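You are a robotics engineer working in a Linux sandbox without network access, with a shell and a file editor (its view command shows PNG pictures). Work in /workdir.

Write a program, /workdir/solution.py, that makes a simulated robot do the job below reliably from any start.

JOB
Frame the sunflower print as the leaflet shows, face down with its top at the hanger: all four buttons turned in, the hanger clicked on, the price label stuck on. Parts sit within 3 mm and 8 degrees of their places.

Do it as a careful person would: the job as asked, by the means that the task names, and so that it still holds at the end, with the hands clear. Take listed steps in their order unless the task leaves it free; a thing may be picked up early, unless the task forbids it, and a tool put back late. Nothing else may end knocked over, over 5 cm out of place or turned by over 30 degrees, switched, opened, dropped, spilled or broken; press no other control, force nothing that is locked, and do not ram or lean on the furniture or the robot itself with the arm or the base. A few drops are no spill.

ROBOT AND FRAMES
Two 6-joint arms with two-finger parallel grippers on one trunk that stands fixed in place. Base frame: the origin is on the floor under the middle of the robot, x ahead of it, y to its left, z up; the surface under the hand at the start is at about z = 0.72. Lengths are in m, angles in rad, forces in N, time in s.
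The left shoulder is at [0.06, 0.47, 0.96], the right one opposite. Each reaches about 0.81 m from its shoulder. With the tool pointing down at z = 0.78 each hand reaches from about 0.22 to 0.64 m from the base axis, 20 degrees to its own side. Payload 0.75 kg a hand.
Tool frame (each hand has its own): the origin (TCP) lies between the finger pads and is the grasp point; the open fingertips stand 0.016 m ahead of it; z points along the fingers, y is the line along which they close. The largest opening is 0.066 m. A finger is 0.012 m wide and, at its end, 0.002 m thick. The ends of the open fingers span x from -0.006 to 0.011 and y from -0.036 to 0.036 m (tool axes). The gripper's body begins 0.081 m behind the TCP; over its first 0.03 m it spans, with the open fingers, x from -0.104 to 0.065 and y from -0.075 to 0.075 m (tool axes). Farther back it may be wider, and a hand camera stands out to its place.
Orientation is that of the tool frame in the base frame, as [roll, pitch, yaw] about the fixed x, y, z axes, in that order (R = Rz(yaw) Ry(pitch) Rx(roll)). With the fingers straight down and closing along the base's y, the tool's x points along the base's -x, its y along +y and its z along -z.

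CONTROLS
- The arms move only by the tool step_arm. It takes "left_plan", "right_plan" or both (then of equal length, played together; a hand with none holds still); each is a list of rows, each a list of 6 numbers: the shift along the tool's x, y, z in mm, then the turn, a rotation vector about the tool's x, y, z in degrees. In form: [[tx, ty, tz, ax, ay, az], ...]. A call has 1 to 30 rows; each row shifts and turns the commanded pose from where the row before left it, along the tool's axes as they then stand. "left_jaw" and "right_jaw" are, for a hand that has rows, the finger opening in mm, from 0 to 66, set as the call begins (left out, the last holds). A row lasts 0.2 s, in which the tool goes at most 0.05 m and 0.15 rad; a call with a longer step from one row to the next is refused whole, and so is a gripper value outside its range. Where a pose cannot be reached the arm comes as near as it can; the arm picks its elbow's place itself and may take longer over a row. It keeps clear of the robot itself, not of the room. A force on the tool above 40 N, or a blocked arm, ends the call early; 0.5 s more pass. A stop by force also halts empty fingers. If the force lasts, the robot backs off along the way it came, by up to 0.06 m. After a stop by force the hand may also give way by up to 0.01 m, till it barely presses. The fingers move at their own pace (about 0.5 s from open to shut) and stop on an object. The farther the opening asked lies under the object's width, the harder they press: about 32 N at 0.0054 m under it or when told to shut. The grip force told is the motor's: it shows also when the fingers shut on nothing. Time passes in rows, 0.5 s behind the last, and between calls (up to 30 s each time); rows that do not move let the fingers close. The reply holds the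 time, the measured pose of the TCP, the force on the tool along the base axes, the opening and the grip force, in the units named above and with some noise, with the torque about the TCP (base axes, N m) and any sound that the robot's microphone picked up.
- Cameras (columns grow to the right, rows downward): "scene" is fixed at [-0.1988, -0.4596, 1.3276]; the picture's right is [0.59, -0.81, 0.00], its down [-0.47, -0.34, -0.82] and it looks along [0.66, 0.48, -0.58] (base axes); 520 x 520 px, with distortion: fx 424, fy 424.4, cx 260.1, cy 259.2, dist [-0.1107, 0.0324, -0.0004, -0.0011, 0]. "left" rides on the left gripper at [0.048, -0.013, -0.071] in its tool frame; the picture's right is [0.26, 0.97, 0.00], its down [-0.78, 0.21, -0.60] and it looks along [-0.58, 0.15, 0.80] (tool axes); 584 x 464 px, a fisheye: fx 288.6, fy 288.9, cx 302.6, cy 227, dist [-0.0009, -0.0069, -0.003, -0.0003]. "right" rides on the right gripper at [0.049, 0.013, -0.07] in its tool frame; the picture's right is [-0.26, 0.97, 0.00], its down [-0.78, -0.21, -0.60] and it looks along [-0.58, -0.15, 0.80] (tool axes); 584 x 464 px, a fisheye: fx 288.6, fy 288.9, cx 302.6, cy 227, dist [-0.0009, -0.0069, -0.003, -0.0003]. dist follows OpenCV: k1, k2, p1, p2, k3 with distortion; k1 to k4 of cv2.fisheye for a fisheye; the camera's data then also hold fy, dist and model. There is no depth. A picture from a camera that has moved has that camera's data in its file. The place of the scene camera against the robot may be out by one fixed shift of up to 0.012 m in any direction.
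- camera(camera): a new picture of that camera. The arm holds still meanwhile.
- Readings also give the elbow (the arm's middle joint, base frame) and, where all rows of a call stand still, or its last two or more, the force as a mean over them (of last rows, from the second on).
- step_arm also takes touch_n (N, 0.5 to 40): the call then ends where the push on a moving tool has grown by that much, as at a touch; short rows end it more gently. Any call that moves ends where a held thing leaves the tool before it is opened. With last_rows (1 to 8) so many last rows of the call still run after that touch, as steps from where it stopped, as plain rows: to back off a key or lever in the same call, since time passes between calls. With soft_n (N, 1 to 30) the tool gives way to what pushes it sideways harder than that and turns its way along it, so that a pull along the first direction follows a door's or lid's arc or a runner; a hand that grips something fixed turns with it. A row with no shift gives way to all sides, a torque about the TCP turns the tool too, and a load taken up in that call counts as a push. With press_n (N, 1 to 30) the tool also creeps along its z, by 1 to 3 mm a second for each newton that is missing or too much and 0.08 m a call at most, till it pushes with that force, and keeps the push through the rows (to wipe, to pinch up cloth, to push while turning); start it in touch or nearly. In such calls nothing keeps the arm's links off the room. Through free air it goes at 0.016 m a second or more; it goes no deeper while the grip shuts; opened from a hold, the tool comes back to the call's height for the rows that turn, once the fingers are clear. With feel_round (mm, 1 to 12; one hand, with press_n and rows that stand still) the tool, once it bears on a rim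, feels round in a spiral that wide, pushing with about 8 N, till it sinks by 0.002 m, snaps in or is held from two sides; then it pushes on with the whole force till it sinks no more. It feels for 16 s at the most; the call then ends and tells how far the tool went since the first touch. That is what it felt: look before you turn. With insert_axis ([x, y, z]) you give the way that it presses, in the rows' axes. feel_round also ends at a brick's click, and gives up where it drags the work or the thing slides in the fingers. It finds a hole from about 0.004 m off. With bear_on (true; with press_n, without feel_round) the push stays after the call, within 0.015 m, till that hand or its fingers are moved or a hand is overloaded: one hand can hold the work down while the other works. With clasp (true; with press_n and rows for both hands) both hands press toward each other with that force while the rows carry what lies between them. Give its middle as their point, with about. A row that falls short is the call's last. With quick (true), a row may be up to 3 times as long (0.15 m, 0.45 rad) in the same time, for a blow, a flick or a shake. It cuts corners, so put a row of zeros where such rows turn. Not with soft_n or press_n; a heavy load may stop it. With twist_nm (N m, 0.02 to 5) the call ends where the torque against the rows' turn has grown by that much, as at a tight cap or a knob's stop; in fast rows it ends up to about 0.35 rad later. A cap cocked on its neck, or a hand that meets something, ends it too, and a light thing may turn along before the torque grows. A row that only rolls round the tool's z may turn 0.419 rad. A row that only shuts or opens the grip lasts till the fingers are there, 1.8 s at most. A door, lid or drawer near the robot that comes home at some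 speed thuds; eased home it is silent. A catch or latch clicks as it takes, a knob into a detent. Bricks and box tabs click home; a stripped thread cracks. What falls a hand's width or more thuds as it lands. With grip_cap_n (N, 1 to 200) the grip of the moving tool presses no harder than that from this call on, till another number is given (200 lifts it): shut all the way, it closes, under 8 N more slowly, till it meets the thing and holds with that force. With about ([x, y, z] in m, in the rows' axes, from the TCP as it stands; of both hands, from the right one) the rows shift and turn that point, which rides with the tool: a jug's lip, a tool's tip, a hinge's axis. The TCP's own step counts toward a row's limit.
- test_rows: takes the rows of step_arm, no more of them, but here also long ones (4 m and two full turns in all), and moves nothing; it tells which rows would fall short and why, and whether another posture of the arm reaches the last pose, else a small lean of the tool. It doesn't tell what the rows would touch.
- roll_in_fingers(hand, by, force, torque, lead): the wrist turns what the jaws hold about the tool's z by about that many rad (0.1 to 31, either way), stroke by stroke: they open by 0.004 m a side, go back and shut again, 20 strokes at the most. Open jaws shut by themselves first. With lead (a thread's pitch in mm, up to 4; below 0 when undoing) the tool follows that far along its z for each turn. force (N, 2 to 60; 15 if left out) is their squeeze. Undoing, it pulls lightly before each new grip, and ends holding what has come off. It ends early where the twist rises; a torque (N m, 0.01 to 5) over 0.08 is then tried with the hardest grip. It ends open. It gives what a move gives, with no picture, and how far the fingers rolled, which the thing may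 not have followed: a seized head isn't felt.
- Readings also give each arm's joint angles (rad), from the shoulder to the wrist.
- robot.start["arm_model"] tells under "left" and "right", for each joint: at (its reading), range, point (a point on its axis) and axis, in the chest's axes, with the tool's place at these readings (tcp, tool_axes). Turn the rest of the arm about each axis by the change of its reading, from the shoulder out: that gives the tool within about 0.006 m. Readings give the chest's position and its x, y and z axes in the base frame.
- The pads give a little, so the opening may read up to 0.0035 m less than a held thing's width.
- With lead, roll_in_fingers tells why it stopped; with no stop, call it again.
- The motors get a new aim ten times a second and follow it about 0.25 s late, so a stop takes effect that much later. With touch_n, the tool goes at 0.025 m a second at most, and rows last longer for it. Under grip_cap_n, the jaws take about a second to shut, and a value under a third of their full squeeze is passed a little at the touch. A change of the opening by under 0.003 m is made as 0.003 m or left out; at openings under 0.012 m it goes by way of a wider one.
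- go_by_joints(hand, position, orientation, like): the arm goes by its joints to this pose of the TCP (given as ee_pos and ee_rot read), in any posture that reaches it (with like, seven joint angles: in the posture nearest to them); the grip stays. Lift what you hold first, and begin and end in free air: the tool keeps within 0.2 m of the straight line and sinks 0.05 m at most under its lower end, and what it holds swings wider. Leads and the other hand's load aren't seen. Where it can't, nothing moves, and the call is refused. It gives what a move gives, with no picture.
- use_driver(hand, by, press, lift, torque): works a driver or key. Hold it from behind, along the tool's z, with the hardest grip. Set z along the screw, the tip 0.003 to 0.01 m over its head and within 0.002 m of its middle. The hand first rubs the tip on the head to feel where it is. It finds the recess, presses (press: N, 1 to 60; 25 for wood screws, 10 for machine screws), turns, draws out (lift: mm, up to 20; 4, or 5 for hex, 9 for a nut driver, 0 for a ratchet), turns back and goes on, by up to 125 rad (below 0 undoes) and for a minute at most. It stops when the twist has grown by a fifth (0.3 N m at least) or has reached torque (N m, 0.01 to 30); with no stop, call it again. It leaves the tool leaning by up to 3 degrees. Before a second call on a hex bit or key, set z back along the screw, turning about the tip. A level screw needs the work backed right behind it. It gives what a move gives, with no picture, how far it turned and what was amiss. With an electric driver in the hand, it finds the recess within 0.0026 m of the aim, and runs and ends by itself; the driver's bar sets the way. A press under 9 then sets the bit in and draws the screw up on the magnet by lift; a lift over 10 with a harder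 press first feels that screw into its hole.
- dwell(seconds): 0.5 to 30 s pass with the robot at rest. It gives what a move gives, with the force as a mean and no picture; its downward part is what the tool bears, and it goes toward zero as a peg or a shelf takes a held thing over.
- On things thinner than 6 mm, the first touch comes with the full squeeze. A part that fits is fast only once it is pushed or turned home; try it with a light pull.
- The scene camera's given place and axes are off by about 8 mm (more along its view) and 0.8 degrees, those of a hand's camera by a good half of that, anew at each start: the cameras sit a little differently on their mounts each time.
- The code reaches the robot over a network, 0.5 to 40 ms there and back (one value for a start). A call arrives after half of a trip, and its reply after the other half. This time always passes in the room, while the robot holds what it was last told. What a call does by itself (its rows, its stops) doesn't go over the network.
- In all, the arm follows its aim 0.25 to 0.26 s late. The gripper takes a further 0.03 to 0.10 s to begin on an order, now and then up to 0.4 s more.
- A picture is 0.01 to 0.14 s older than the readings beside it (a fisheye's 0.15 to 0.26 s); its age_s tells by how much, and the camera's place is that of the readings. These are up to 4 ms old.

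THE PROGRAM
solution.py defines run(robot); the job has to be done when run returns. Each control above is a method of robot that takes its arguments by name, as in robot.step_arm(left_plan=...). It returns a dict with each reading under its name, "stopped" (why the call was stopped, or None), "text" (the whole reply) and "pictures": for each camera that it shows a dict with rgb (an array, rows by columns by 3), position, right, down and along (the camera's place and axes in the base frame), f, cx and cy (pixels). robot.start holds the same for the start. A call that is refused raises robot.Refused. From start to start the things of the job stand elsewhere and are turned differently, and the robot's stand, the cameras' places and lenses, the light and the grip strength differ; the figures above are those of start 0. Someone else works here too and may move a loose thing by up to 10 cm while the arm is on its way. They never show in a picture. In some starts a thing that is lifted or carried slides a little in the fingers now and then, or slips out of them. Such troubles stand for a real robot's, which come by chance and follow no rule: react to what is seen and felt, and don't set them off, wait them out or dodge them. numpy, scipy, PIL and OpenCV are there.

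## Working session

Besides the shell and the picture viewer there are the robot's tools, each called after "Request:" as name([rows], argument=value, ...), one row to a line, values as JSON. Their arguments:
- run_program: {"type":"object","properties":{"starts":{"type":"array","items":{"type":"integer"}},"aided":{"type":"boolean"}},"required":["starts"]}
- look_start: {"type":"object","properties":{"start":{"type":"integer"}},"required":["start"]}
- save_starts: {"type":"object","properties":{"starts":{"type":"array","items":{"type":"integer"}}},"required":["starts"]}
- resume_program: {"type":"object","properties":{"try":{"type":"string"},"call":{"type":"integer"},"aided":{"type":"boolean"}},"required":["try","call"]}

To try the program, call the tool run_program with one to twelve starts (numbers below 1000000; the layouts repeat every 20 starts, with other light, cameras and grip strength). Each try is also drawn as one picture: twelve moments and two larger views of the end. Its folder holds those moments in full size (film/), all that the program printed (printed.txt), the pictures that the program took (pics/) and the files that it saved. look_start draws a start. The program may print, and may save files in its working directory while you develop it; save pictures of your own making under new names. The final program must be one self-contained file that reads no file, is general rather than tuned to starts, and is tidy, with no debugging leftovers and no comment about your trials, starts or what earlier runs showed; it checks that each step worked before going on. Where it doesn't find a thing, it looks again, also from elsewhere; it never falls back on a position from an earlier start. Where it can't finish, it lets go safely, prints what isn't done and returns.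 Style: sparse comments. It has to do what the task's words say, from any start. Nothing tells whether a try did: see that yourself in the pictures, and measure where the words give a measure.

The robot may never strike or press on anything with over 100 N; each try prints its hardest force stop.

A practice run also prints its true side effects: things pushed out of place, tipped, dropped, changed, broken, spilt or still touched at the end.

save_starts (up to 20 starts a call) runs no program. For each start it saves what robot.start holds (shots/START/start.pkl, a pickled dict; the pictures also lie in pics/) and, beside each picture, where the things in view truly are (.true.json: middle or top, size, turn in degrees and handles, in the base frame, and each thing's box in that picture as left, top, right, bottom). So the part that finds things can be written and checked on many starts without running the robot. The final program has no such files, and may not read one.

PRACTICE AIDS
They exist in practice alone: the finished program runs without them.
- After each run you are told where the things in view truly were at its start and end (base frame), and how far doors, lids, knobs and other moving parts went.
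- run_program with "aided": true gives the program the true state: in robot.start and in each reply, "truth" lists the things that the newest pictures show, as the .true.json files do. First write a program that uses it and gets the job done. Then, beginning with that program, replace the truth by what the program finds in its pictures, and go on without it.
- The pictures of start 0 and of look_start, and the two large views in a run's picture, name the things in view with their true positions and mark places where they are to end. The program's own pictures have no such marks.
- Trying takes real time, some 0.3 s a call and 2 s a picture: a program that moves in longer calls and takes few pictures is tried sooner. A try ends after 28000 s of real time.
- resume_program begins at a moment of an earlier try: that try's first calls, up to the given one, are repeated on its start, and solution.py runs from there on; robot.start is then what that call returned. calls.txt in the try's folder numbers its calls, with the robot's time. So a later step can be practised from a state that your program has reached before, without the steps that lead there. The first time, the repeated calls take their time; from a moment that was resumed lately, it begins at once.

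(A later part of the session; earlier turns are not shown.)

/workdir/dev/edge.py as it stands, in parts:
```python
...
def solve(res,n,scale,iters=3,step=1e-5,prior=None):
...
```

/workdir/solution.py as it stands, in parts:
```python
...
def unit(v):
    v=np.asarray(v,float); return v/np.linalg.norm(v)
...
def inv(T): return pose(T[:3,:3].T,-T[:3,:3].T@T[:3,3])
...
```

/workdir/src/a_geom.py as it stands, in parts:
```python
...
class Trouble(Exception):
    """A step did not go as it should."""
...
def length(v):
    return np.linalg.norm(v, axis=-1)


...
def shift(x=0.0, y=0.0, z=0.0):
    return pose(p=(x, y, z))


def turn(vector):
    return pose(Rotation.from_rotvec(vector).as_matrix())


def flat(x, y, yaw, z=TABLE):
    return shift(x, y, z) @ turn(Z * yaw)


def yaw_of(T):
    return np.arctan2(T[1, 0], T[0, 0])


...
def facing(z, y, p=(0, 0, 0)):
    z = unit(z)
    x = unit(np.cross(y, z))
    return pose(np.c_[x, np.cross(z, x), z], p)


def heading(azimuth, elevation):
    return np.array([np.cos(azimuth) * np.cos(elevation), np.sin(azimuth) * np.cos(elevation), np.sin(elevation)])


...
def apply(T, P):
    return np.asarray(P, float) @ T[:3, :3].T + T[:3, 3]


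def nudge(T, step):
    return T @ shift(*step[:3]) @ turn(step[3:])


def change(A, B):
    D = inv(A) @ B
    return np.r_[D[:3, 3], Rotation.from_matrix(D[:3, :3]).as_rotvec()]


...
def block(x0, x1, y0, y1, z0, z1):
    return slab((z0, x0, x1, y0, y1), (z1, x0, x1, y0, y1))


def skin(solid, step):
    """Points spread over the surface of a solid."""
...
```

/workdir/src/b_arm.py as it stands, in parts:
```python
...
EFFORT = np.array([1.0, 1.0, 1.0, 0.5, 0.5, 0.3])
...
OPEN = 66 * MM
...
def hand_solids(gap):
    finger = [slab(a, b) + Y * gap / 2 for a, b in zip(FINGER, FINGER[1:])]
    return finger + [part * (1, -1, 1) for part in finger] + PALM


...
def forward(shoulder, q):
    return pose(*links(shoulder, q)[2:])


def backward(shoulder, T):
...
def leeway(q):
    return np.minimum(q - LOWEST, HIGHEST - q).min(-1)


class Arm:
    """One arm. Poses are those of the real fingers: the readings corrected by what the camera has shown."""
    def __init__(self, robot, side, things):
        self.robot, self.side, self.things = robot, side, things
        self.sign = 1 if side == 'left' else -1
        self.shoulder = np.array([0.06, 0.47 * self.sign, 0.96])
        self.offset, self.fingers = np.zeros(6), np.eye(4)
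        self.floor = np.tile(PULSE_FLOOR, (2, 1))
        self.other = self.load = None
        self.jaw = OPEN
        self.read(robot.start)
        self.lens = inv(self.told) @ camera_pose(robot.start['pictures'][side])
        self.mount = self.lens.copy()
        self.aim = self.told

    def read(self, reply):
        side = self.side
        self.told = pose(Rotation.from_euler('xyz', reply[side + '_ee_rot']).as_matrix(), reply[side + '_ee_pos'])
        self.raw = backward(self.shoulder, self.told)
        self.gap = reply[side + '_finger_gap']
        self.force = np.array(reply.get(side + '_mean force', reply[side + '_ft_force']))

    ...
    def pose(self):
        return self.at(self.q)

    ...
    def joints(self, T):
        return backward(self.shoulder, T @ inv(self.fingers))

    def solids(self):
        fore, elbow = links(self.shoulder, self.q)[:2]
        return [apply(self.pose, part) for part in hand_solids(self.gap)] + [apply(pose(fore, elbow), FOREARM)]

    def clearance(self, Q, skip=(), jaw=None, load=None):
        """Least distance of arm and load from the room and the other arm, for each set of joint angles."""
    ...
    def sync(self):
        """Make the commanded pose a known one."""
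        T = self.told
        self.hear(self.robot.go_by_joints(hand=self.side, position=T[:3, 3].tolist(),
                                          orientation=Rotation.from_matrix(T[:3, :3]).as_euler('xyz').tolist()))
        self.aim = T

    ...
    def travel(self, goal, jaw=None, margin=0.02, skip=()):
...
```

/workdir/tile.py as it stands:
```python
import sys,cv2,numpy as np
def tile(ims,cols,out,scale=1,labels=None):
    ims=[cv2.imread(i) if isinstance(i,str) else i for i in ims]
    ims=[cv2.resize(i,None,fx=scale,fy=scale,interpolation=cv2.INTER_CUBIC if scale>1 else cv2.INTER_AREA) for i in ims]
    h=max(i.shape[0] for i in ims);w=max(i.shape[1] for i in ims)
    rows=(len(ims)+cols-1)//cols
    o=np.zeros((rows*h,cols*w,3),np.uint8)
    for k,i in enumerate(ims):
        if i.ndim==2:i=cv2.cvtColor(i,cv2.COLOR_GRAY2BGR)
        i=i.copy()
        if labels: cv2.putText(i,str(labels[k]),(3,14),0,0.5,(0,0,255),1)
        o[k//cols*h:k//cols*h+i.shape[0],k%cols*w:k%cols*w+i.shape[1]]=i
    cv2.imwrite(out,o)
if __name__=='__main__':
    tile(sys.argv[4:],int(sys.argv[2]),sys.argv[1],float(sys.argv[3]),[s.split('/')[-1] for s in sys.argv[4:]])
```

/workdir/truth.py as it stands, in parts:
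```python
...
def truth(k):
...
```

View /workdir/v/a.png

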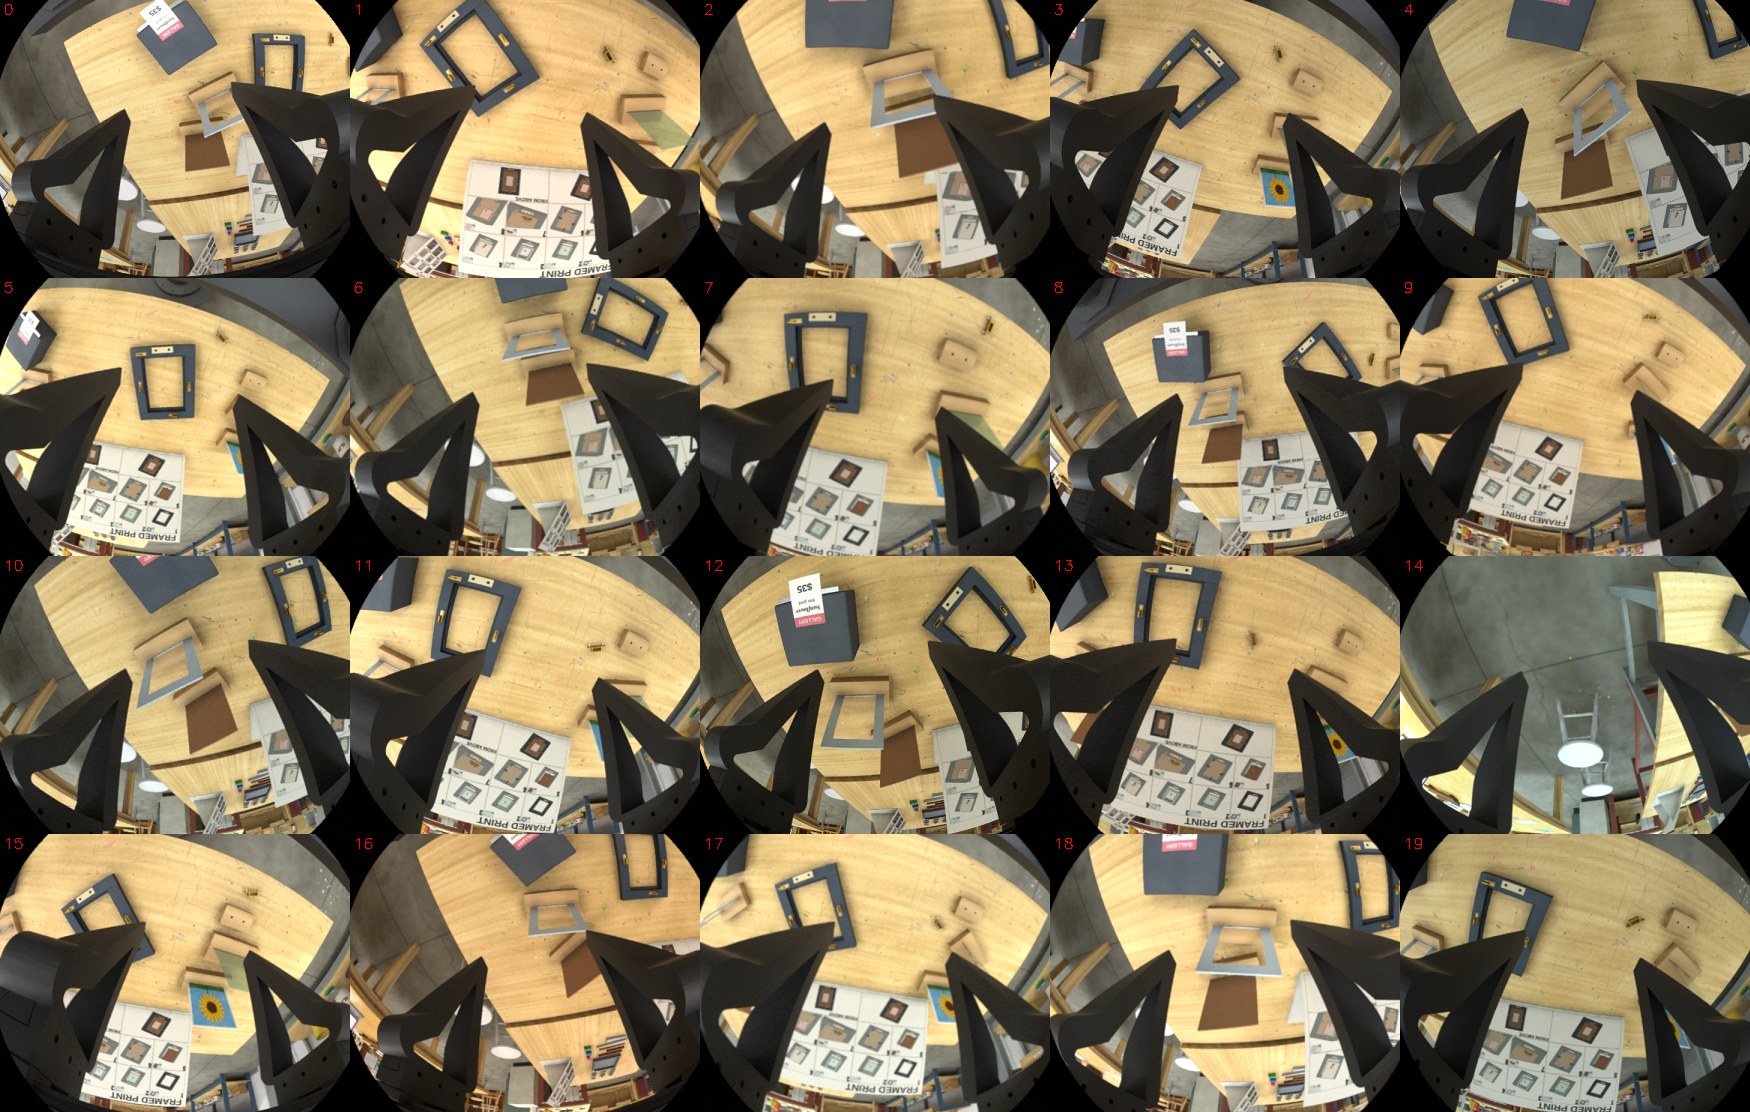

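```bash
cd /workdir; cat > src/c_vision.py <<'E'


# ---------------------------------------------------------------- seeing

WOOD = np.array([225.0, 188.0, 120.0])
SIGHT = unit((-0.24, 0.0, 1.0))
FINGER_LINES = MM * np.array([[(8.9, 0.01, 16.2), (-1.1, -0.21, 15.75)], [(-0.77, -0.35, 17.7), (-23.0, 5.83, -43.3)],
                              [(16.64, 20.18, -26.3), (7.74, 1.19, 17.7)]])


def camera_pose(picture):
    u, _, v = np.linalg.svd(np.c_[picture['right'], picture['down'], picture['along']])
    return pose(u @ v, picture['position'])


def sample(image, uv):
    flat_uv = uv.reshape(-1, uv.shape[-2], 2).astype(np.float32)
    out = cv2.remap(image, flat_uv, None, cv2.INTER_LINEAR, borderMode=cv2.BORDER_REPLICATE)
    return out.reshape(uv.shape[:-1] + image.shape[2:])


def ramp(value, low, high):
    return np.clip((value - low) / (high - low), 0, 1)


def strung(a, b, step=3 * MM, trim=0.04):
    """Points along an edge, and its direction at each."""
    s = np.linspace(trim, 1 - trim, max(int(length(b - a) / step), 3))[:, None]
    return a + s * (b - a), np.tile(unit(b - a), (len(s), 1))


def shadowed(P, eye, solids):
    """Which points are hidden from the eye by upright blocks."""
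    low, high = (np.array([part[k, k, k] for part in solids]) for k in (0, 1))
    ray = np.where(np.abs(eye - P) < 1e-9, 1e-9, eye - P)[:, None]
    a, b = (low + 2e-4 - P[:, None]) / ray, (high - 2e-4 - P[:, None]) / ray
    enter, leave = np.minimum(a, b).max(2), np.maximum(a, b).min(2)
    return ((leave > np.maximum(enter, 0)) & (enter < 1)).any(1)


class View:
    """A picture from a hand's fisheye camera, with its colours set by those of the table."""

    def __init__(self, arm, picture):
        self.arm = arm
        self.focal = np.array([picture['f'], picture.get('fy', picture['f'])])
        self.centre = np.array([picture['cx'], picture['cy']])
        self.bend = np.r_[picture['dist'][3::-1], 1.0]
        self.raw = backward(arm.shoulder, camera_pose(picture) @ inv(arm.lens))
        self.gap = arm.gap
        self.rival = arm.other.solids()
        self.rgb = np.asarray(picture['rgb'], np.float32)
        self.place()
        smooth = cv2.GaussianBlur(self.rgb, (0, 0), 2)
        r, g, b = np.moveaxis(smooth, -1, 0)
        wood = self.free & (r > g) & (g > 0.7 * r) & (b < 0.8 * g) & (b > 0.35 * g) & (g > 90)
        if wood.sum() > 5000:
            arm.gain = WOOD / np.median(smooth[wood], axis=0)
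        self.rgb *= getattr(arm, 'gain', np.ones(3)).astype(np.float32)

    def place(self):
        arm = self.arm
        q = self.raw + arm.offset
        self.pose = forward(arm.shoulder, q) @ arm.mount
        rows, columns = self.rgb.shape[:2]
        mask = np.zeros((rows, columns), np.uint8)
        cv2.circle(mask, (columns // 2, rows // 2), columns // 2, 1, -1)
        mask[:4] = mask[-4:] = mask[:, :4] = mask[:, -4:] = 0
        own = [apply(arm.at(q), part) for part in hand_solids(self.gap)[:6]]
        for part in own + self.rival:
            P = apply(inv(self.pose), skin(part, 0.01))
            P = P[P[:, 2] > 0.2 * length(P)]
            if len(P) > 3:
                cv2.fillConvexPoly(mask, cv2.convexHull(self.pixels(P).round().astype(np.int32)), 0)
        self.free = cv2.erode(mask, np.ones((5, 5), np.uint8)) > 0

    def pixels(self, P):
        side = np.hypot(P[..., 0], P[..., 1]) + 1e-12
        angle = np.arctan2(side, P[..., 2])
        radius = angle * np.polyval(self.bend, np.minimum(angle ** 2, 2.5))
        return P[..., :2] * (radius / side)[..., None] * self.focal + self.centre

    def project(self, P):
        return self.pixels(apply(inv(self.pose), P))

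    def sees(self, uv):
        return sample(self.free.astype(np.float32), uv) > 0.99

    def crossings(self, image, P, D, sign, reach):
        """Find the edges near the camera-frame points P, running along D, that brighten to the side given by sign."""
        uv = self.pixels(P)
        along = unit(self.pixels(P + D * MM) - uv)
        across = along[:, ::-1] * (1, -1)
        s = np.arange(-reach - 1.5, reach + 1.6, 0.5)
        line = uv[:, None] + s[:, None] * across[:, None]
        profile = sum(sample(image, line + k * along[:, None]) for k in (-1.2, 0, 1.2)) / 3
        rise = (profile[:, 4:] - profile[:, :-4]) * sign[:, None]
        peak = (rise[:, 1:-1] >= rise[:, :-2]) & (rise[:, 1:-1] > rise[:, 2:])
        worth = peak * np.sqrt(np.maximum(rise[:, 1:-1], 0)) * (1 - 0.4 * (s[3:-3] / reach) ** 2)
        row, k = np.arange(len(uv)), worth.argmax(1)
        a, b, c = rise[row, k], rise[row, k + 1], rise[row, k + 2]
        at = s[k + 3] + 0.25 * np.clip((a - c) / np.minimum(a - 2 * b + c, -1e-6), -1, 1)
        return uv, across, at, b * (worth[row, k] > 0)

    def equations(self, image, T, P, D, sign, reach, faint):
        """Normal equations for a step of the camera-frame pose T toward the edges seen, and the share that fits."""
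        C = apply(T, P)
        uv, across, at, rise = self.crossings(image, C, D @ T[:3, :3].T, sign, reach)
        slope = np.stack([((self.pixels(C + 1e-5 * e) - uv) * across).sum(1) for e in T[:3, :3].T], 1) / 1e-5
        J = np.c_[slope, np.cross(P, slope)]
        weight = ramp(rise, faint, 4 * faint) / (1 + (at / max(reach / 4, 0.5)) ** 2)
        return J.T @ (J * weight[:, None]), J.T @ (at * weight), (rise > faint) & (np.abs(at) < 1)

    def clues(self, thing, reach, blockers=()):
        T = inv(self.pose) @ thing.pose
        eye = inv(T)[:3, 3]
        P, D, sign = thing.edges(eye)
        keep = ~shadowed(P, eye, thing.solids) & self.sees(self.pixels(apply(T, P)))
        for other in blockers:
            if other is not thing:
                B = inv(other.pose) @ thing.pose
                keep &= ~shadowed(apply(B, P), apply(B, eye), other.solids)
        if keep.sum() < 6:
            return np.zeros((6, 6)), np.zeros(6), np.zeros(0, bool)
        return self.equations(self.rgb @ np.float32(thing.shade), T, P[keep], D[keep], sign[keep], reach, thing.faint)


def fit(thing, views, spread, reaches=(6, 4, 3, 2, 2), blockers=()):
    """Move the thing's pose onto its edges in the views. Returns the share of them that are seen where they belong."""
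    start, prior = thing.pose, np.diag(np.asarray(spread, float) ** -2)
    for reach in reaches:
        for _ in range(2):
            A, b, hits = zip(*(view.clues(thing, reach, blockers) for view in views))
            thing.firmness = sum(A) + prior
            thing.pose = nudge(thing.pose, np.linalg.solve(thing.firmness, sum(b) - prior @ change(start, thing.pose)))
    hits = np.concatenate(hits)
    return hits.sum() / max(len(hits), thing.least)


def search(thing, views, centre, radius, yaws, grid=3 * MM):
    """Best place on the table for the thing's pattern of coloured marks, and how well it scores from 0 to 1."""
    P, weight = thing.marks()
    border = int(length(P[:, :2]).max() / grid) + 2
    nx, ny = (2 * int(r / grid) + 1 for r in np.broadcast_to(radius, 2))
    xs, ys = (c + grid * (np.arange(n + 2 * border) - border - n // 2) for c, n in zip(centre, (nx, ny)))
    tints = [np.dstack([thing.tint(view.colours()) * view.free, view.free]).astype(np.float32) for view in views]
    layers = {}
    for z in set(P[:, 2]):
        plane = np.stack(np.broadcast_arrays(xs[:, None], ys, TABLE + z), -1)
        layers[z] = sum(sample(tint, view.project(plane)) for tint, view in zip(tints, views))
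    best = (-1.0, None)
    for yaw in yaws:
        cells = np.rint(apply(turn(Z * yaw), P)[:, :2] / grid).astype(int) + border
        sums = np.zeros((2, nx, ny, 2), np.float32)
        for (i, j), z, w in zip(cells, P[:, 2], weight):
            sums[int(w < 0)] += abs(w) * layers[z][i:i + nx, j:j + ny]
        enough = 0.25 * len(views) * np.array([weight[weight > 0].sum(), -weight[weight < 0].sum()])
        share = sums[..., 0] / np.maximum(sums[..., 1], enough[:, None, None])
        score = cv2.GaussianBlur(share[0] - share[1], (3, 3), 0)
        i, j = np.unravel_index(score.argmax(), score.shape)
        if score[i, j] > best[0]:
            best = (score[i, j], flat(xs[i + border], ys[j + border], yaw))
    return best


def finger_mount(arm, views):
    """Where the camera sits relative to the fingers, from their outline in the mean of several pictures."""
    view = views[-1]
    image = 16 * np.sqrt(np.mean([v.rgb.mean(2) for v in views], axis=0))
    lines = [strung(*((line + Y * view.gap / 2) * (1, s, 1)), step=1.5 * MM) + (-s,)
             for s in (1, -1) for line in FINGER_LINES]
    P, D = (np.concatenate([line[k] for line in lines]) for k in (0, 1))
    sign = np.concatenate([[line[2]] * len(line[0]) for line in lines])
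    start = inv(shift(-2 * MM, 0, 2 * MM) @ arm.lens)
    steps = MM * np.array(list(itertools.product(np.arange(-10.5, 11, 1.5), range(-11, 12), np.arange(-10.5, 11, 1.5))))
    C = apply(start, P[::3] + steps[:, None])
    uv = view.pixels(C)
    across = unit(view.pixels(C + D[::3] @ start[:3, :3].T * MM) - uv)[..., ::-1] * (1, -1) * sign[::3, None]
    smooth = cv2.GaussianBlur(image, (0, 0), 1.5)
    contrast = np.sqrt(np.maximum(sample(smooth, uv + 2.5 * across) - sample(smooth, uv - 2.5 * across), 0))
    T = start @ shift(*steps[contrast.mean(1).argmax()])
    prior = np.diag(np.repeat([5 * MM, 0.1 * DEG], 3) ** -2)
    for reach in (6, 6, 4, 3, 2, 2):
        A, b, hits = view.equations(image, T, P, D, sign, reach, 6)
        T = nudge(T, np.linalg.solve(A + prior, b - prior @ change(start, T)))
    return inv(T), hits.mean()


def calibrate(arms, sightings, places):
    """Joint offsets, camera mounts and the frame's places that best explain the sightings of the frame."""
    spread = np.r_[[0.02] * 6, [5 * MM] * 3, [5 * MM] * 3]
    spread = np.r_[spread, spread, np.tile([0.1, 0.1, 0.3], len(places))]
    slack = np.diag(np.repeat([0.4 * MM, 1.5 * MM], 3) ** 2)
    roots = [np.linalg.cholesky(np.linalg.inv(slack + np.linalg.inv(firmness))).T for *_, firmness in sightings]

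    def unpack(x):
        return ({arm: (x[12 * k:12 * k + 6], nudge(arm.lens, x[12 * k + 6:12 * k + 12])) for k, arm in enumerate(arms)},
                [T @ flat(*step, z=0) for T, step in zip(places, x[24:].reshape(-1, 3))])

    def errors(x):
        model, frames = unpack(x)
        out = [root @ change(seen, inv(forward(arm.shoulder, raw + model[arm][0]) @ model[arm][1]) @ frames[k])
               for root, (arm, raw, k, seen, _) in zip(roots, sightings)]
        for arm in arms:
            if arm.outline is not None:
                out.append(change(np.eye(4), model[arm][1] @ inv(arm.outline)) / np.repeat([1 * MM, 6 * MM], 3))
        return np.array(out)

    x = np.zeros(len(spread))
    for k in range(6):
        e = errors(x)
        J = np.stack([(errors(x + 1e-6 * d) - e) / 1e-6 for d in np.eye(len(x))], -1)
        weight = 1 / np.sqrt(1 + (length(e)[:, None] / 5) ** 2 * (k > 1))
        J, e = (J * weight[..., None]).reshape(-1, len(x)), (e * weight).ravel()
        x -= np.linalg.solve(J.T @ J + np.diag(spread ** -2), J.T @ e + x * spread ** -2)
    model, frames = unpack(x)
    for arm in arms:
        arm.offset, arm.mount = model[arm]
        if arm.outline is not None:
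            arm.fingers = arm.mount @ inv(arm.outline)
    return frames, length(errors(x))
E
python - <<'E'
import re
p='/workdir/src/c_vision.py'; s=open(p).read()
s=s.replace('''    def pixels(self, P):''','''    def colours(self):
        """Brightness relative to the table, and the logarithms of red and blue over green."""
        r, g, b = np.moveaxis(cv2.GaussianBlur(self.rgb, (0, 0), 1) + 4, -1, 0)
        return g / WOOD[1], np.log(r / g), np.log(b / g)

    def pixels(self, P):''')
s=s.replace("self.rgb *= getattr(arm, 'gain', np.ones(3)).astype(np.float32)","self.rgb *= arm.gain.astype(np.float32)")
open(p,'w').write(s)
p='/workdir/src/b_arm.py'; s=open(p).read()
s=s.replace("self.other = self.load = None","self.other = self.load = self.outline = None\n        self.gain = np.ones(3)")
s+='''
    def look(self):
        return View(self, self.robot.camera(camera=self.side)['pictures'][self.side])

    def vantage(self, point, azimuth, elevation, distance, roll=None, skip=(), margin=0.02):
        """Joint angles from which the camera has a free view of a point, as nearly from that direction as can be."""
        camera = inv(self.fingers) @ self.mount
        sight = inv(facing(SIGHT, Y, camera[:3, 3]))
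        wanted, now = heading(azimuth, elevation), self.q
        rival = cKDTree(np.concatenate([skin(part, 0.025) for part in self.other.solids()]))
        options = []
        for da, de, far in itertools.product((0, -20, 20, -45, 45, -80, 80), (0, -12, 12, -25), (1, 1.25, 1.6)):
            way = heading(azimuth + da * DEG, elevation + de * DEG)
            eye = point + way * distance * far
            if rival.query(np.linspace(eye, point + 0.04 * way, 12))[0].min() < 0.02:
                continue
            for angle in np.arange(0, 360, 30) * DEG:
                q = self.joints(facing(-way, heading(angle, 0), eye) @ sight)
                cost = 2.5 * length(way - wanted) + 1.5 * (far - 1) + 3 * max(0.25 - leeway(q), 0)
                cost += 0.15 * length((q - now) * EFFORT) + (0 if roll is None else 0.3 * abs(q[5] - roll))
                if leeway(q) > 0:
                    options.append((cost, q))
        Q = np.array([q for _, q in sorted(options, key=lambda option: option[0])])
        for k in range(0, len(Q), 40):
            free = self.clearance(Q[k:k + 40], skip) > margin
            if free.any():
                return Q[k + free.argmax()]
        raise Trouble('the %s camera finds no place to look from' % self.side)
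'''
open(p,'w').write(s)
E
cat > src/d_things.py <<'E'


# ---------------------------------------------------------------- the things

def corners(width, height, z, y=0.0):
    return MM * np.array([(sx * width / 2, y + sy * height / 2, z) for sx, sy in ((-1, -1), (1, -1), (1, 1), (-1, 1))])


def outline(points, step=3 * MM):
    """Points and directions round a polygon, which runs anticlockwise when seen from above."""
    P, D = zip(*(strung(a, b, step) for a, b in zip(points, np.roll(points, -1, axis=0))))
    return np.concatenate(P), np.concatenate(D)


def ring(outer, inner, z0, z1):
    (W, H), (w, h) = np.array(outer) / 2, np.array(inner) / 2
    return [block(-W, -w, -H, H, z0, z1), block(w, W, -H, H, z0, z1),
            block(-W, W, -H, -h, z0, z1), block(-W, W, h, H, z0, z1)]


def pattern(inside, around):
    inside, around = np.concatenate(inside), np.concatenate(around)
    return np.r_[inside, around].round(4), np.r_[np.ones(len(inside)), -np.ones(len(around))]


class Thing:
    """Something on the table: its pose, the blocks it is made of, and how it shows in a picture."""
    shade, faint, least = (-1 / 3,) * 3, 8, 40

    def __init__(self, name, solids, T=None):
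        self.name, self.solids, self.bulk = name, solids, solids
        self.pose, self.known = T, T is not None

    @property
    def centre(self):
        return self.pose[:3, 3]


class Frame(Thing):
    OUTER, REBATE, WINDOW, TOP, LIP = (150.9, 201.0), (103.3, 153.15), (92.0, 141.9), 16.0, 5.7
    PLATE = corners(48.3, 14.25, 16.2, -91.6)

    def __init__(self):
        Thing.__init__(self, 'frame', ring(self.OUTER, self.REBATE, 0, self.TOP)
                       + ring(self.OUTER, self.WINDOW, 0, self.LIP))
        self.bulk = [block(-76, 76, -101, 101, 0, 28)]
        self.filled = []

    def edges(self, eye):
        rims = [(corners(*self.OUTER, self.TOP), (0.2, -0.02), 1), (corners(*self.OUTER, 0), (-2, -2), -1),
                (corners(*self.REBATE, self.TOP), (0.0, -0.2), -1), (self.PLATE, (-2, -2), -1)]
        rims[1] = (rims[1][0], (2, 2), 1)
        rims = [(corners(*self.OUTER, self.TOP), 0.2, -1, -0.02, 1), (corners(*self.OUTER, 0), 0.1, 1, -2, 0),
                (self.PLATE, 0, -1, 0, -1)]
        rims.append((corners(*self.REBATE, self.TOP), 0.0, -1, -0.2 - 0.1 * len(self.filled), 1))
        if not self.filled:
            rims += [(corners(*self.WINDOW, self.LIP), 0.0, -1, -0.7, 1), (corners(*self.WINDOW, 0), 0, -1, 0, -1)]
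        found = []
        for points, above, outer_sign, below, inner_sign in rims:
            P, D = outline(points)
            outward = (unit(eye - P) * np.cross(D, Z)).sum(1)
            sign = outer_sign * (outward > above) + inner_sign * (outward <= below)
            found.append(np.c_[P, D, sign][sign != 0])
        found = np.concatenate(found)
        return found[:, :3], found[:, 3:6], found[:, 6]

    def tint(self, colours):
        bright, red, blue = colours
        return ramp(bright, 0.6, 0.5) * ramp(blue - red, 0.02, 0.1)

    def marks(self):
        rail = outline(corners(127, 177, self.TOP), 0.008)[0]
        plate = (np.abs(rail[:, 0]) < 0.024) & (rail[:, 1] < 0)
        return pattern([rail[~plate]], [rail[plate], rail[plate], outline(corners(180, 230, self.TOP), 0.016)[0],
                                        outline(corners(66, 116, self.TOP), 0.01)[0]])
E
python - <<'E'
p='/workdir/src/d_things.py'; s=open(p).read()
a=s.index("        rims = [(corners(*self.OUTER, self.TOP), (0.2"); b=s.index("        rims = [(corners(*self.OUTER, self.TOP), 0.2,")
s=s[:a]+s[b:]
open(p,'w').write(s)
E
cat > src/e_job.py <<'E'


# ---------------------------------------------------------------- the job

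MIDDLE = np.array([0.43, 0.0, TABLE])
LOOSE = np.repeat([0.02, 0.1], 3)
SLIDING = np.array([0.02, 0.02, 0.3 * MM, 2 * MM, 2 * MM, 0.2])


class Job:
    def __init__(self, robot):
        self.frame = Frame()
        self.unseen = Thing('unseen part of the table', [block(150, 900, -600, 600, 0, 165),
                                                        block(620, 900, -330, 350, 0, 275)], flat(0, 0, 0))
        self.things = [self.frame, self.unseen]
        self.left, self.right = self.arms = [Arm(robot, side, self.things) for side in ('left', 'right')]
        self.left.other, self.right.other = self.right, self.left
        self.sightings, self.places = [], []

    def park(self, arm):
        arm.travel(arm.joints(facing(-Z, Y, (0.3, 0.38 * arm.sign, 0.99))))

    def sight_frame(self, view, radius, yaws):
        """Measure the frame from one view, for the calibration."""
        frame = self.frame
        score, frame.pose = search(frame, [view], frame.centre, radius, yaws, 4 * MM)
        share = fit(frame, [view], LOOSE, (12, 8, 5, 3, 2, 1.5))
        note('sight', view.arm.side, score, share, frame.centre)
        if score < 0.35 or share < 0.6:
            return False
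        self.sightings.append((view.arm, view.raw, max(len(self.places) - 1, 0), inv(view.pose) @ frame.pose,
                               frame.firmness))
        return True

    def recalibrate(self):
        self.places, errors = calibrate(self.arms, self.sightings, self.places)
        self.frame.pose = self.places[-1]
        note('calibrated', errors.round(1))

    def survey(self):
        """Look at the frame from many sides with each hand, to learn the arms' errors."""
        frame, views = self.frame, []
        frame.pose = flat(*MIDDLE[:2], 0)
        for arm in self.arms:
            arm.sync()
        self.park(self.right)
        for arm in self.arms:
            own, good = [], 0
            for side, rise, roll in ((140, 65, 1), (95, 55, 2.4), (90, 75, 0), (175, 55, 0.8), (150, 75, -1),
                                     (120, 60, 1.5), (160, 60, 0), (110, 70, 0.5)):
                arm.travel(arm.vantage(frame.centre, side * DEG * arm.sign, rise * DEG, 0.28, -roll * arm.sign), OPEN)
                own.append(arm.look())
                yaws = yaw_of(frame.pose) + np.arange(-8, 9, 4) * DEG if good else np.arange(0, 360, 5) * DEG
                before = frame.pose
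                if self.sight_frame(own[-1], 0.06 if good else 0.18, yaws):
                    good += 1
                    self.places = self.places or [flat(*frame.centre[:2], yaw_of(frame.pose))]
                    self.recalibrate()
                else:
                    frame.pose = before
                if good == 5:
                    break
            if good < 3:
                raise Trouble('the frame was not found')
            arm.outline, share = finger_mount(arm, own)
            note('fingers', share, change(arm.lens, arm.outline) / MM)
            self.recalibrate()
            for x, y, side, rise in ((0.5, 0.32, 175, 50), (0.55, 0.3, 140, 55), (0.34, 0.25, 170, 80)):
                arm.travel(arm.vantage(np.array([x, y * arm.sign, 0.76]), side * DEG * arm.sign, rise * DEG, 0.3))
                own.append(arm.look())
            self.park(arm)
            views += own
        for view in views:
            view.place()
        frame.known = True
        return views
E
cat > dev/dbg.py <<'E'


# ---- development only
import pickle, time
np.set_printoptions(precision=4, suppress=True, linewidth=170)
LOGF = []
def note(*a):
    t = ' '.join('%.3f' % x if isinstance(x, (float, np.floating)) else str(x) for x in a)
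    LOGF.append(t)
    if ROBOT: ROBOT[0].flush(t)
    else: print(t)
ROBOT = []
class Spy:
    def __init__(s, robot):
        s.r = robot; s.start = robot.start; s.Refused = robot.Refused; s.calls = 0; s.truth = {}; s.last = robot.start; s.t = robot.start.get('time', 0); s.take(robot.start)
        s.f = open('notes.txt', 'w'); ROBOT[:] = [s]
    def flush(s, t): s.f.write('[%d %.0fs] %s\n' % (s.calls, s.t, t)); s.f.flush()
    def take(s, r):
        s.t = r.get('time', s.t)
        for th in r.get('truth') or []:
            n = th['name']
            s.truth[n + (str(np.round(th['centre'], 1)) if n == 'sheet holder' else '')] = th
    def __getattr__(s, n):
        f = getattr(s.r, n)
        def g(*a, **k):
            r = f(*a, **k); s.calls += 1; s.take(r)
            if n != 'camera': s.last = r
            if r.get('stopped'): s.flush('STOPPED ' + str(r['stopped'])[:150])
            if 'sound' in r.get('text', ''): s.flush('SOUND ' + r['text'][r['text'].index('sound'):][:100])
            return r
        return g
def tr(*names):
    for n in names:
        t = ROBOT[0].truth.get(n)
        note('  truth', n, t and {k: t[k] for k in ('centre', 'yaw', 'tilt', 'foot_top_z', 'now') if k in t})
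class Pk(pickle.Pickler):
    def persistent_id(s, o):
        if isinstance(o, Spy): return 'robot'
        if isinstance(o, type) and globals().get(o.__name__) is o and o.__module__ == Spy.__module__: return 'c:' + o.__name__
    def reducer_override(s, o):
        if globals().get(type(o).__name__) is type(o) and type(o).__module__ == Spy.__module__:
            d = dict(o.__dict__)
            if isinstance(o, View): d['rgb'] = d['rgb'].astype(np.float16)
            import copyreg
            return copyreg._reconstructor, (type(o), object, None), d
        return NotImplemented
class Upk(pickle.Unpickler):
    def persistent_load(s, p): return (ROBOT[0] if ROBOT else None) if p == 'robot' else globals()[p[2:]]
def dump(o, name):
    with open(name + '.pkl', 'wb') as f: Pk(f).dump(o)
    if ROBOT: note('dumped', name)
def undump(path):
    return Upk(open(path, 'rb')).load()
def fix(views):
    for v in views: v.rgb = v.rgb.astype(np.float32)
    return views
LAGS = []
_play = Arm.play
def play(self, aims, jaw=None, **o):
    q0 = self.q; r = _play(self, aims, jaw, **o)
    LAGS.append((self.side, q0, np.array(aims), self.q, self.force)); return r
Arm.play = play
E
cat > build.sh <<'E'
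#!/bin/bash
# build.sh [experiment]
cd /workdir
if [ -n "$1" ]; then cat src/[a-e]*.py dev/dbg.py dev/$1.py > solution.py; else cat src/[a-z]*.py > solution.py; fi
python -m py_compile solution.py
E
chmod +x build.sh
cat > dev/s1.py <<'E'
def run(robot):
    robot = Spy(robot); job = Job(robot)
    try:
        views = job.survey()
        note(job.frame.centre, yaw_of(job.frame.pose) / DEG); tr('picture frame')
        for a in job.arms: note(a.offset / MM, change(np.eye(4), a.fingers) / MM)
        dump((job, views, robot.truth), 'survey')
    finally:
        dump(LAGS, 'lags')
E
./build.sh s1
cat > lib.py <<'E'
import glob
for _f in sorted(glob.glob('/workdir/src/[a-e]*.py'))+['/workdir/dev/dbg.py']: exec(compile(open(_f).read(),_f,'exec'))
from tile import tile
def show(ims,cols=1,out='/workdir/v/a.png',scale=1,labels=None): tile([np.ascontiguousarray(np.clip(i,0,255).astype(np.uint8)[...,::-1]) if i.ndim==3 else np.clip(i,0,255).astype(np.uint8) for i in ims],cols,out,scale,labels)
def big(v,k=1): return cv2.resize(np.clip(v.rgb,0,255).astype(np.uint8),None,fx=k,fy=k,interpolation=cv2.INTER_CUBIC)
def draw(im,uv,col=(255,0,0),k=1):
    for u,v in uv:
        if np.isfinite(u) and abs(u)<3000 and abs(v)<3000: cv2.circle(im,(int(round(((u+.5)*k-.5)*8)),int(round(((v+.5)*k-.5)*8))),5,col,-1,cv2.LINE_AA,3)
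    return im
def over(v,things,k=2,crop=True,pad=25):
    im=big(v,k); U=[]
    for t,col in zip(things,[(255,0,0),(0,0,255),(0,255,0),(255,0,255),(0,255,255)]*3):
        eye=apply(inv(t.pose),v.pose[:3,3]); P=t.edges(eye)[0]; P=P[~shadowed(P,eye,t.solids)]; uv=v.project(apply(t.pose,P)); U.append(uv); draw(im,uv[v.sees(uv)],col,k)
    if crop:
        U=np.concatenate(U); a=np.maximum((U.min(0)-pad)*k,0).astype(int); b=((U.max(0)+pad)*k).astype(int); im=im[a[1]:b[1],a[0]:b[0]]
    return im
def last(k=None,n=1):
    r=sorted(glob.glob('/workdir/runs/*_start%s'%('*' if k is None else k))); return r[-n]
E
cat > fake.py <<'E'
from lib import *
class Fake:
    class Refused(Exception): pass
    def __init__(s,k):
        s.start=pickle.load(open(f'/workdir/shots/{k}/start.pkl','rb')); s.T={n:pose(Rotation.from_euler('xyz',s.start[n+'_ee_rot']).as_matrix(),s.start[n+'_ee_pos']) for n in ('left','right')}; s.rows=0; s.gap={'left':.066,'right':.066}
    def reply(s):
        r={'stopped':None,'text':''}
        for n,T in s.T.items(): r.update({n+'_ee_pos':T[:3,3],n+'_ee_rot':Rotation.from_matrix(T[:3,:3]).as_euler('xyz'),n+'_finger_gap':s.gap[n],n+'_ft_force':[0,0,0]})
        return r
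    def go_by_joints(s,**k): return s.reply()
    def step_arm(s,**k):
        for n in s.T:
            for row in k.get(n+'_plan',[]): s.T[n]=nudge(s.T[n],np.array(row)*np.repeat([MM,DEG],3)); s.rows+=1
            if n+'_jaw' in k: s.gap[n]=k[n+'_jaw']*MM
        return s.reply()
E
python - <<'E'
import sys; sys.path.insert(0,'/workdir')
from fake import *
import time
for k in (0,14):
    f=Fake(k); job=Job(f); t=time.time(); job.park(job.right)
    for arm in job.arms:
        for side, rise, roll in ((140, 65, 1), (95, 55, 2.4), (90, 75, 0), (175, 55, 0.8), (150, 75, -1)):
            q=arm.vantage(MIDDLE, side * DEG * arm.sign, rise * DEG, 0.28, -roll * arm.sign); arm.travel(q,OPEN); print(q.round(2),arm.pose[:3,3],f.rows,'%.1f'%(time.time()-t))
        job.park(arm)
    v=View(job.left,f.start['pictures']['left']); job.frame.pose=flat(.43,0,0); print(job.sight_frame(v,.18,np.arange(0,360,5)*DEG),time.time()-t)
E
```

```text
[-0.81  0.21  1.67 -0.23  0.9  -1.14] [0.3638 0.0991 0.9667] 26 0.2
[-0.57  0.09  2.11 -1.05  0.52 -2.32] [0.3842 0.1599 0.9372] 53 0.3
[-0.61  0.63  0.98 -0.43  1.49 -1.1 ] [0.4499 0.0958 0.9762] 79 0.5
[-1.23  0.52  1.21  0.4   1.34 -0.88] [0.3031 0.0121 0.9626] 95 0.6
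[-1.11  0.7   0.8   0.34  1.56  0.96] [0.3647 0.0021 0.9866] 118 0.8
[0.81 0.21 1.68 0.23 0.9  1.14] [ 0.3628 -0.1002  0.9679] 165 1.0
[0.57 0.08 2.11 1.04 0.52 2.33] [ 0.3837 -0.1603  0.939 ] 192 1.1
[0.61 0.62 0.98 0.43 1.49 1.1 ] [ 0.4494 -0.0969  0.9778] 218 1.3
[ 1.23  0.51  1.21 -0.4   1.35  0.88] [ 0.3023 -0.0129  0.9641] 234 1.4
[ 1.11  0.7   0.79 -0.34  1.57 -0.96] [ 0.365  -0.0021  0.9885] 257 1.6
sight left 0.574 0.850 [ 0.4726 -0.0575  0.7221]
True 1.8781406879425049
[-0.81  0.21  1.68 -0.23  0.9  -1.14] [0.363  0.0991 0.9663] 36 0.2
[-0.57  0.09  2.11 -1.05  0.52 -2.32] [0.3846 0.1591 0.9376] 63 0.3
[-0.61  0.63  0.99 -0.43  1.49 -1.1 ] [0.449  0.0958 0.9761] 89 0.5
[-1.23  0.51  1.22  0.4   1.34 -0.88] [0.3027 0.0128 0.9622] 105 0.6
[-1.11  0.7   0.8   0.34  1.56  0.96] [0.3655 0.0026 0.9866] 128 0.8
[0.81 0.21 1.67 0.23 0.9  1.14] [ 0.363  -0.0994  0.9673] 175 0.9
[0.57 0.09 2.11 1.05 0.52 2.32] [ 0.3844 -0.16    0.9382] 202 1.1
[0.61 0.63 0.98 0.43 1.49 1.1 ] [ 0.4493 -0.0961  0.9771] 228 1.2
[ 1.23  0.51  1.21 -0.4   1.34  0.88] [ 0.3023 -0.0125  0.9631] 244 1.4
[ 1.11  0.7   0.8  -0.34  1.56 -0.96] [ 0.365  -0.0025  0.9875] 267 1.5
sight left 0.700 0.838 [0.4629 0.093  0.7272]
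True 1.7962002754211426
```

Request:
run_program(starts=[0,6], aided=true)

```text
start 0: the program ran to its end; ended at 101 s after 40 calls; force stops 0; side effects: none; picture: runs/009_start0/film.png
truly, at the start (base frame, m): picture frame middle [0.453, -0.057, 0.728], turned -94.0 degrees; glass pane middle [0.439, 0.305, 0.802], turned -77.0 degrees; window mat middle [0.488, -0.243, 0.802], turned -73.0 degrees; sunflower print middle [0.637, 0.324, 0.802], turned -94.0 degrees; backing board middle [0.593, -0.299, 0.802], turned -93.0 degrees; price label middle [0.278, -0.319, 0.795], turned -69.0 degrees; picture hanger middle [0.364, 0.143, 0.725], turned 173.0 degrees; label feeder middle [0.32, -0.303, 0.757], turned -69.0 degrees; left turn button middle [0.459, 0.003, 0.741], turned to 0.0 degrees (shut 0.0, open 90.0); top turn button middle [0.364, -0.103, 0.741], turned to 0.0 degrees (shut 0.0, open 90.0); sheet holder middle [0.486, -0.244, 0.731], turned -73.0 degrees; right turn button middle [0.447, -0.117, 0.741], turned to 0.0 degrees (shut 0.0, open 90.0); hanger block middle [0.34, 0.29, 0.729], turned -90.0 degrees; sheet holder middle [0.593, -0.299, 0.731], turned -93.0 degrees; bottom turn button middle [0.539, -0.043, 0.741], turned to 0.0 degrees (shut 0.0, open 90.0); sheet holder middle [0.44, 0.305, 0.731], turned -77.0 degrees
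truly, at the end (base frame, m): picture frame middle [0.453, -0.057, 0.728], turned -94.0 degrees; glass pane middle [0.439, 0.305, 0.802], turned -77.0 degrees; window mat middle [0.488, -0.243, 0.802], turned -73.0 degrees; sunflower print middle [0.637, 0.324, 0.802], turned -94.0 degrees; backing board middle [0.593, -0.299, 0.802], turned -93.0 degrees; price label middle [0.278, -0.319, 0.795], turned -69.0 degrees; picture hanger middle [0.364, 0.143, 0.725], turned 173.0 degrees; label feeder middle [0.32, -0.303, 0.757], turned -69.0 degrees; hanger block middle [0.34, 0.29, 0.729], turned -90.0 degrees; sheet holder middle [0.44, 0.305, 0.731], turned -77.0 degrees; sheet holder middle [0.486, -0.244, 0.731], turned -73.0 degrees; top turn button middle [0.364, -0.103, 0.741], turned to 0.0 degrees (shut 0.0, open 90.0); right turn button middle [0.447, -0.117, 0.741], turned to 0.0 degrees (shut 0.0, open 90.0); sheet holder middle [0.593, -0.299, 0.731], turned -93.0 degrees; sheet holder middle [0.639, 0.324, 0.731], turned -94.0 degrees
truly, parts that move: left turn button turns from 0 (shut) to 90 (open) degrees: 0 at the start, 0 to 0 on the way, 0 at the end; top turn button turns from 0 (shut) to 90 (open) degrees: 0 at the start, 0 to 0 on the way, 0 at the end; right turn button turns from 0 (shut) to 90 (open) degrees: 0 at the start, 0 to 0 on the way, 0 at the end; bottom turn button turns from 0 (shut) to 90 (open) degrees: 0 at the start, 0 to 0 on the way, 0 at the end

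start 6: the program ran to its end; ended at 125 s after 44 calls; force stops 0; side effects: none; picture: runs/009_start6/film.png
truly, at the start (base frame, m): picture frame middle [0.445, -0.083, 0.728], turned -29.0 degrees; glass pane middle [0.371, 0.345, 0.802], turned -79.0 degrees; window mat middle [0.439, -0.308, 0.802], turned -93.0 degrees; sunflower print middle [0.579, 0.309, 0.802], turned -83.0 degrees; backing board middle [0.527, -0.297, 0.802], turned -91.0 degrees; price label middle [0.255, -0.284, 0.795], turned -92.0 degrees; picture hanger middle [0.394, 0.122, 0.725], turned -97.0 degrees; label feeder middle [0.3, -0.286, 0.757], turned -92.0 degrees; sheet holder middle [0.437, -0.308, 0.731], turned -93.0 degrees; top turn button middle [0.449, -0.183, 0.741], turned to 0.0 degrees (shut 0.0, open 90.0); left turn button middle [0.393, -0.051, 0.741], turned to 0.0 degrees (shut 0.0, open 90.0); sheet holder middle [0.527, -0.297, 0.731], turned -91.0 degrees; bottom turn button middle [0.469, 0.002, 0.741], turned to 0.0 degrees (shut 0.0, open 90.0); right turn button middle [0.497, -0.114, 0.741], turned to 0.0 degrees (shut 0.0, open 90.0); hanger block middle [0.29, 0.29, 0.729], turned -90.0 degrees; sheet holder middle [0.372, 0.345, 0.731], turned -79.0 degrees
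truly, at the end (base frame, m): picture frame middle [0.445, -0.083, 0.728], turned -29.0 degrees; glass pane middle [0.371, 0.345, 0.802], turned -79.0 degrees; window mat middle [0.439, -0.308, 0.802], turned -93.0 degrees; sunflower print middle [0.579, 0.309, 0.802], turned -83.0 degrees; backing board middle [0.527, -0.297, 0.802], turned -91.0 degrees; price label middle [0.255, -0.284, 0.795], turned -92.0 degrees; picture hanger middle [0.394, 0.122, 0.725], turned -97.0 degrees; label feeder middle [0.3, -0.286, 0.757], turned -92.0 degrees; sheet holder middle [0.372, 0.345, 0.731], turned -79.0 degrees; hanger block middle [0.29, 0.29, 0.729], turned -90.0 degrees; sheet holder middle [0.437, -0.308, 0.731], turned -93.0 degrees; top turn button middle [0.449, -0.183, 0.741], turned to 0.0 degrees (shut 0.0, open 90.0); sheet holder middle [0.527, -0.297, 0.731], turned -91.0 degrees; sheet holder middle [0.581, 0.309, 0.731], turned -83.0 degrees; right turn button middle [0.497, -0.114, 0.741], turned to 0.0 degrees (shut 0.0, open 90.0); left turn button middle [0.393, -0.051, 0.741], turned to 0.0 degrees (shut 0.0, open 90.0)
truly, parts that move: top turn button turns from 0 (shut) to 90 (open) degrees: 0 at the start, 0 to 0 on the way, 0 at the end; left turn button turns from 0 (shut) to 90 (open) degrees: 0 at the start, 0 to 0 on the way, 0 at the end; bottom turn button turns from 0 (shut) to 90 (open) degrees: 0 at the start, 0 to 0 on the way, 0 at the end; right turn button turns from 0 (shut) to 90 (open) degrees: 0 at the start, 0 to 0 on the way, 0 at the end
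```

```bash
cd /workdir; for k in 0 6; do grep -v "^\[.*calibrated" runs/009_start$k/notes.txt | cut -c1-200; grep calibrated runs/009_start$k/notes.txt | tail -1; done; python -c "
from lib import *
job,views,T=undump(last(6)+'/survey.pkl'); fix(views)
ims=[]
for v in views:
    v.rgb[~v.free]=v.rgb[~v.free]*0.7+(60,0,60); ims.append(over(v,[job.frame],1,False))
show(ims,5,scale=.65)
"
```

```text
[5 8s] sight left 0.639 0.861 [ 0.4622 -0.0573  0.7172]
[7 14s] sight left 0.661 0.987 [ 0.4463 -0.0594  0.7131]
[9 19s] sight left 0.803 0.902 [ 0.4456 -0.064   0.7202]
[11 24s] sight left 0.775 0.959 [ 0.442  -0.0647  0.72  ]
[14 33s] sight left 0.778 0.941 [ 0.4435 -0.0628  0.7207]
[14 33s] fingers 1.000 [ 4.1822 -2.2628 -1.4363 -1.6936  0.2652  6.1068]
[24 57s] sight right 0.776 0.809 [ 0.452  -0.0541  0.7123]
[26 64s] sight right 0.652 0.957 [ 0.454  -0.0526  0.7259]
[29 71s] sight right 0.604 0.896 [ 0.4495 -0.0562  0.7225]
[31 76s] sight right 0.790 0.962 [ 0.4514 -0.0566  0.7198]
[33 82s] sight right 0.765 1.000 [ 0.4521 -0.0568  0.7199]
[33 82s] fingers 1.000 [ 0.8204  7.3331 -5.0776 -0.1451 -0.2739  3.1725]
[40 101s] [ 0.4517 -0.0569  0.72  ] -93.307
[40 101s]   truth picture frame {'centre': [0.453, -0.057, 0.728], 'yaw': -94.0, 'tilt': 0, 'foot_top_z': [0.72, 0.736]}
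[40 101s] [ 17.9145  -9.2842   6.8556 -43.7624   7.2913  18.7487] [ 0.0768  0.6119 -0.1323 -0.8629  0.6686 -2.2663]
[40 101s] [  7.6983   2.4687  -8.3438 -13.7166  13.2476  -6.4008] [-0.2181  0.6502  0.2152 -3.1628  0.9593 -1.9023]
[40 101s] dumped survey
[40 101s] dumped lags
[33 82s] calibrated [2.2 2.  1.6 1.4 1.5 1.4 0.8 1.  1.4 0.8 0.8 1. ]
[5 9s] sight left 0.142 0.946 [ 0.4563 -0.0807  0.7137]
[7 15s] sight left 0.488 0.244 [ 0.5977 -0.0089  0.7228]
[9 22s] sight left 0.605 0.839 [ 0.4563 -0.0756  0.7038]
[11 26s] sight left 0.799 0.937 [ 0.4404 -0.091   0.7254]
[14 35s] sight left 0.742 0.904 [ 0.4357 -0.0846  0.7192]
[17 48s] sight left 0.681 0.869 [ 0.4354 -0.0899  0.7194]
[19 54s] sight left 0.762 0.992 [ 0.4352 -0.0907  0.7208]
[19 54s] fingers 1.000 [ 0.2473 -1.368  -4.9011  0.1123  1.2204  2.6528]
[28 77s] sight right 0.762 0.854 [ 0.4337 -0.0807  0.7187]
[30 83s] sight right 0.708 0.856 [ 0.4579 -0.0862  0.7237]
[33 95s] sight right 0.768 1.000 [ 0.4461 -0.0836  0.721 ]
[35 101s] sight right 0.796 0.936 [ 0.4473 -0.0821  0.7203]
[37 107s] sight right 0.786 0.926 [ 0.4471 -0.0838  0.72  ]
[37 107s] fingers 1.000 [ 0.8643  2.7785  2.0399 -0.6479 -1.6357  3.1085]
[44 125s] [ 0.4476 -0.0828  0.72  ] -28.709
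[44 125s]   truth picture frame {'centre': [0.445, -0.083, 0.728], 'yaw': -29.0, 'tilt': 0, 'foot_top_z': [0.72, 0.736]}
[44 125s] [ 21.5687   1.6777  -5.9647 -47.955   14.6213  10.6351] [ 0.0137  0.5816 -0.0357 -1.1564  3.1749 -0.4595]
[44 125s] [ 16.0686   1.1517  -4.455  -36.0569 -21.2772  19.2812] [ 0.4704  0.0441  0.2755  2.8258 -3.4761 -1.3804]
[44 125s] dumped survey
[44 125s] dumped lags
[37 107s] calibrated [1.1 1.5 0.5 1.5 1.6 1.3 0.7 1.  1.5 1.3 0.8 1. ]
```

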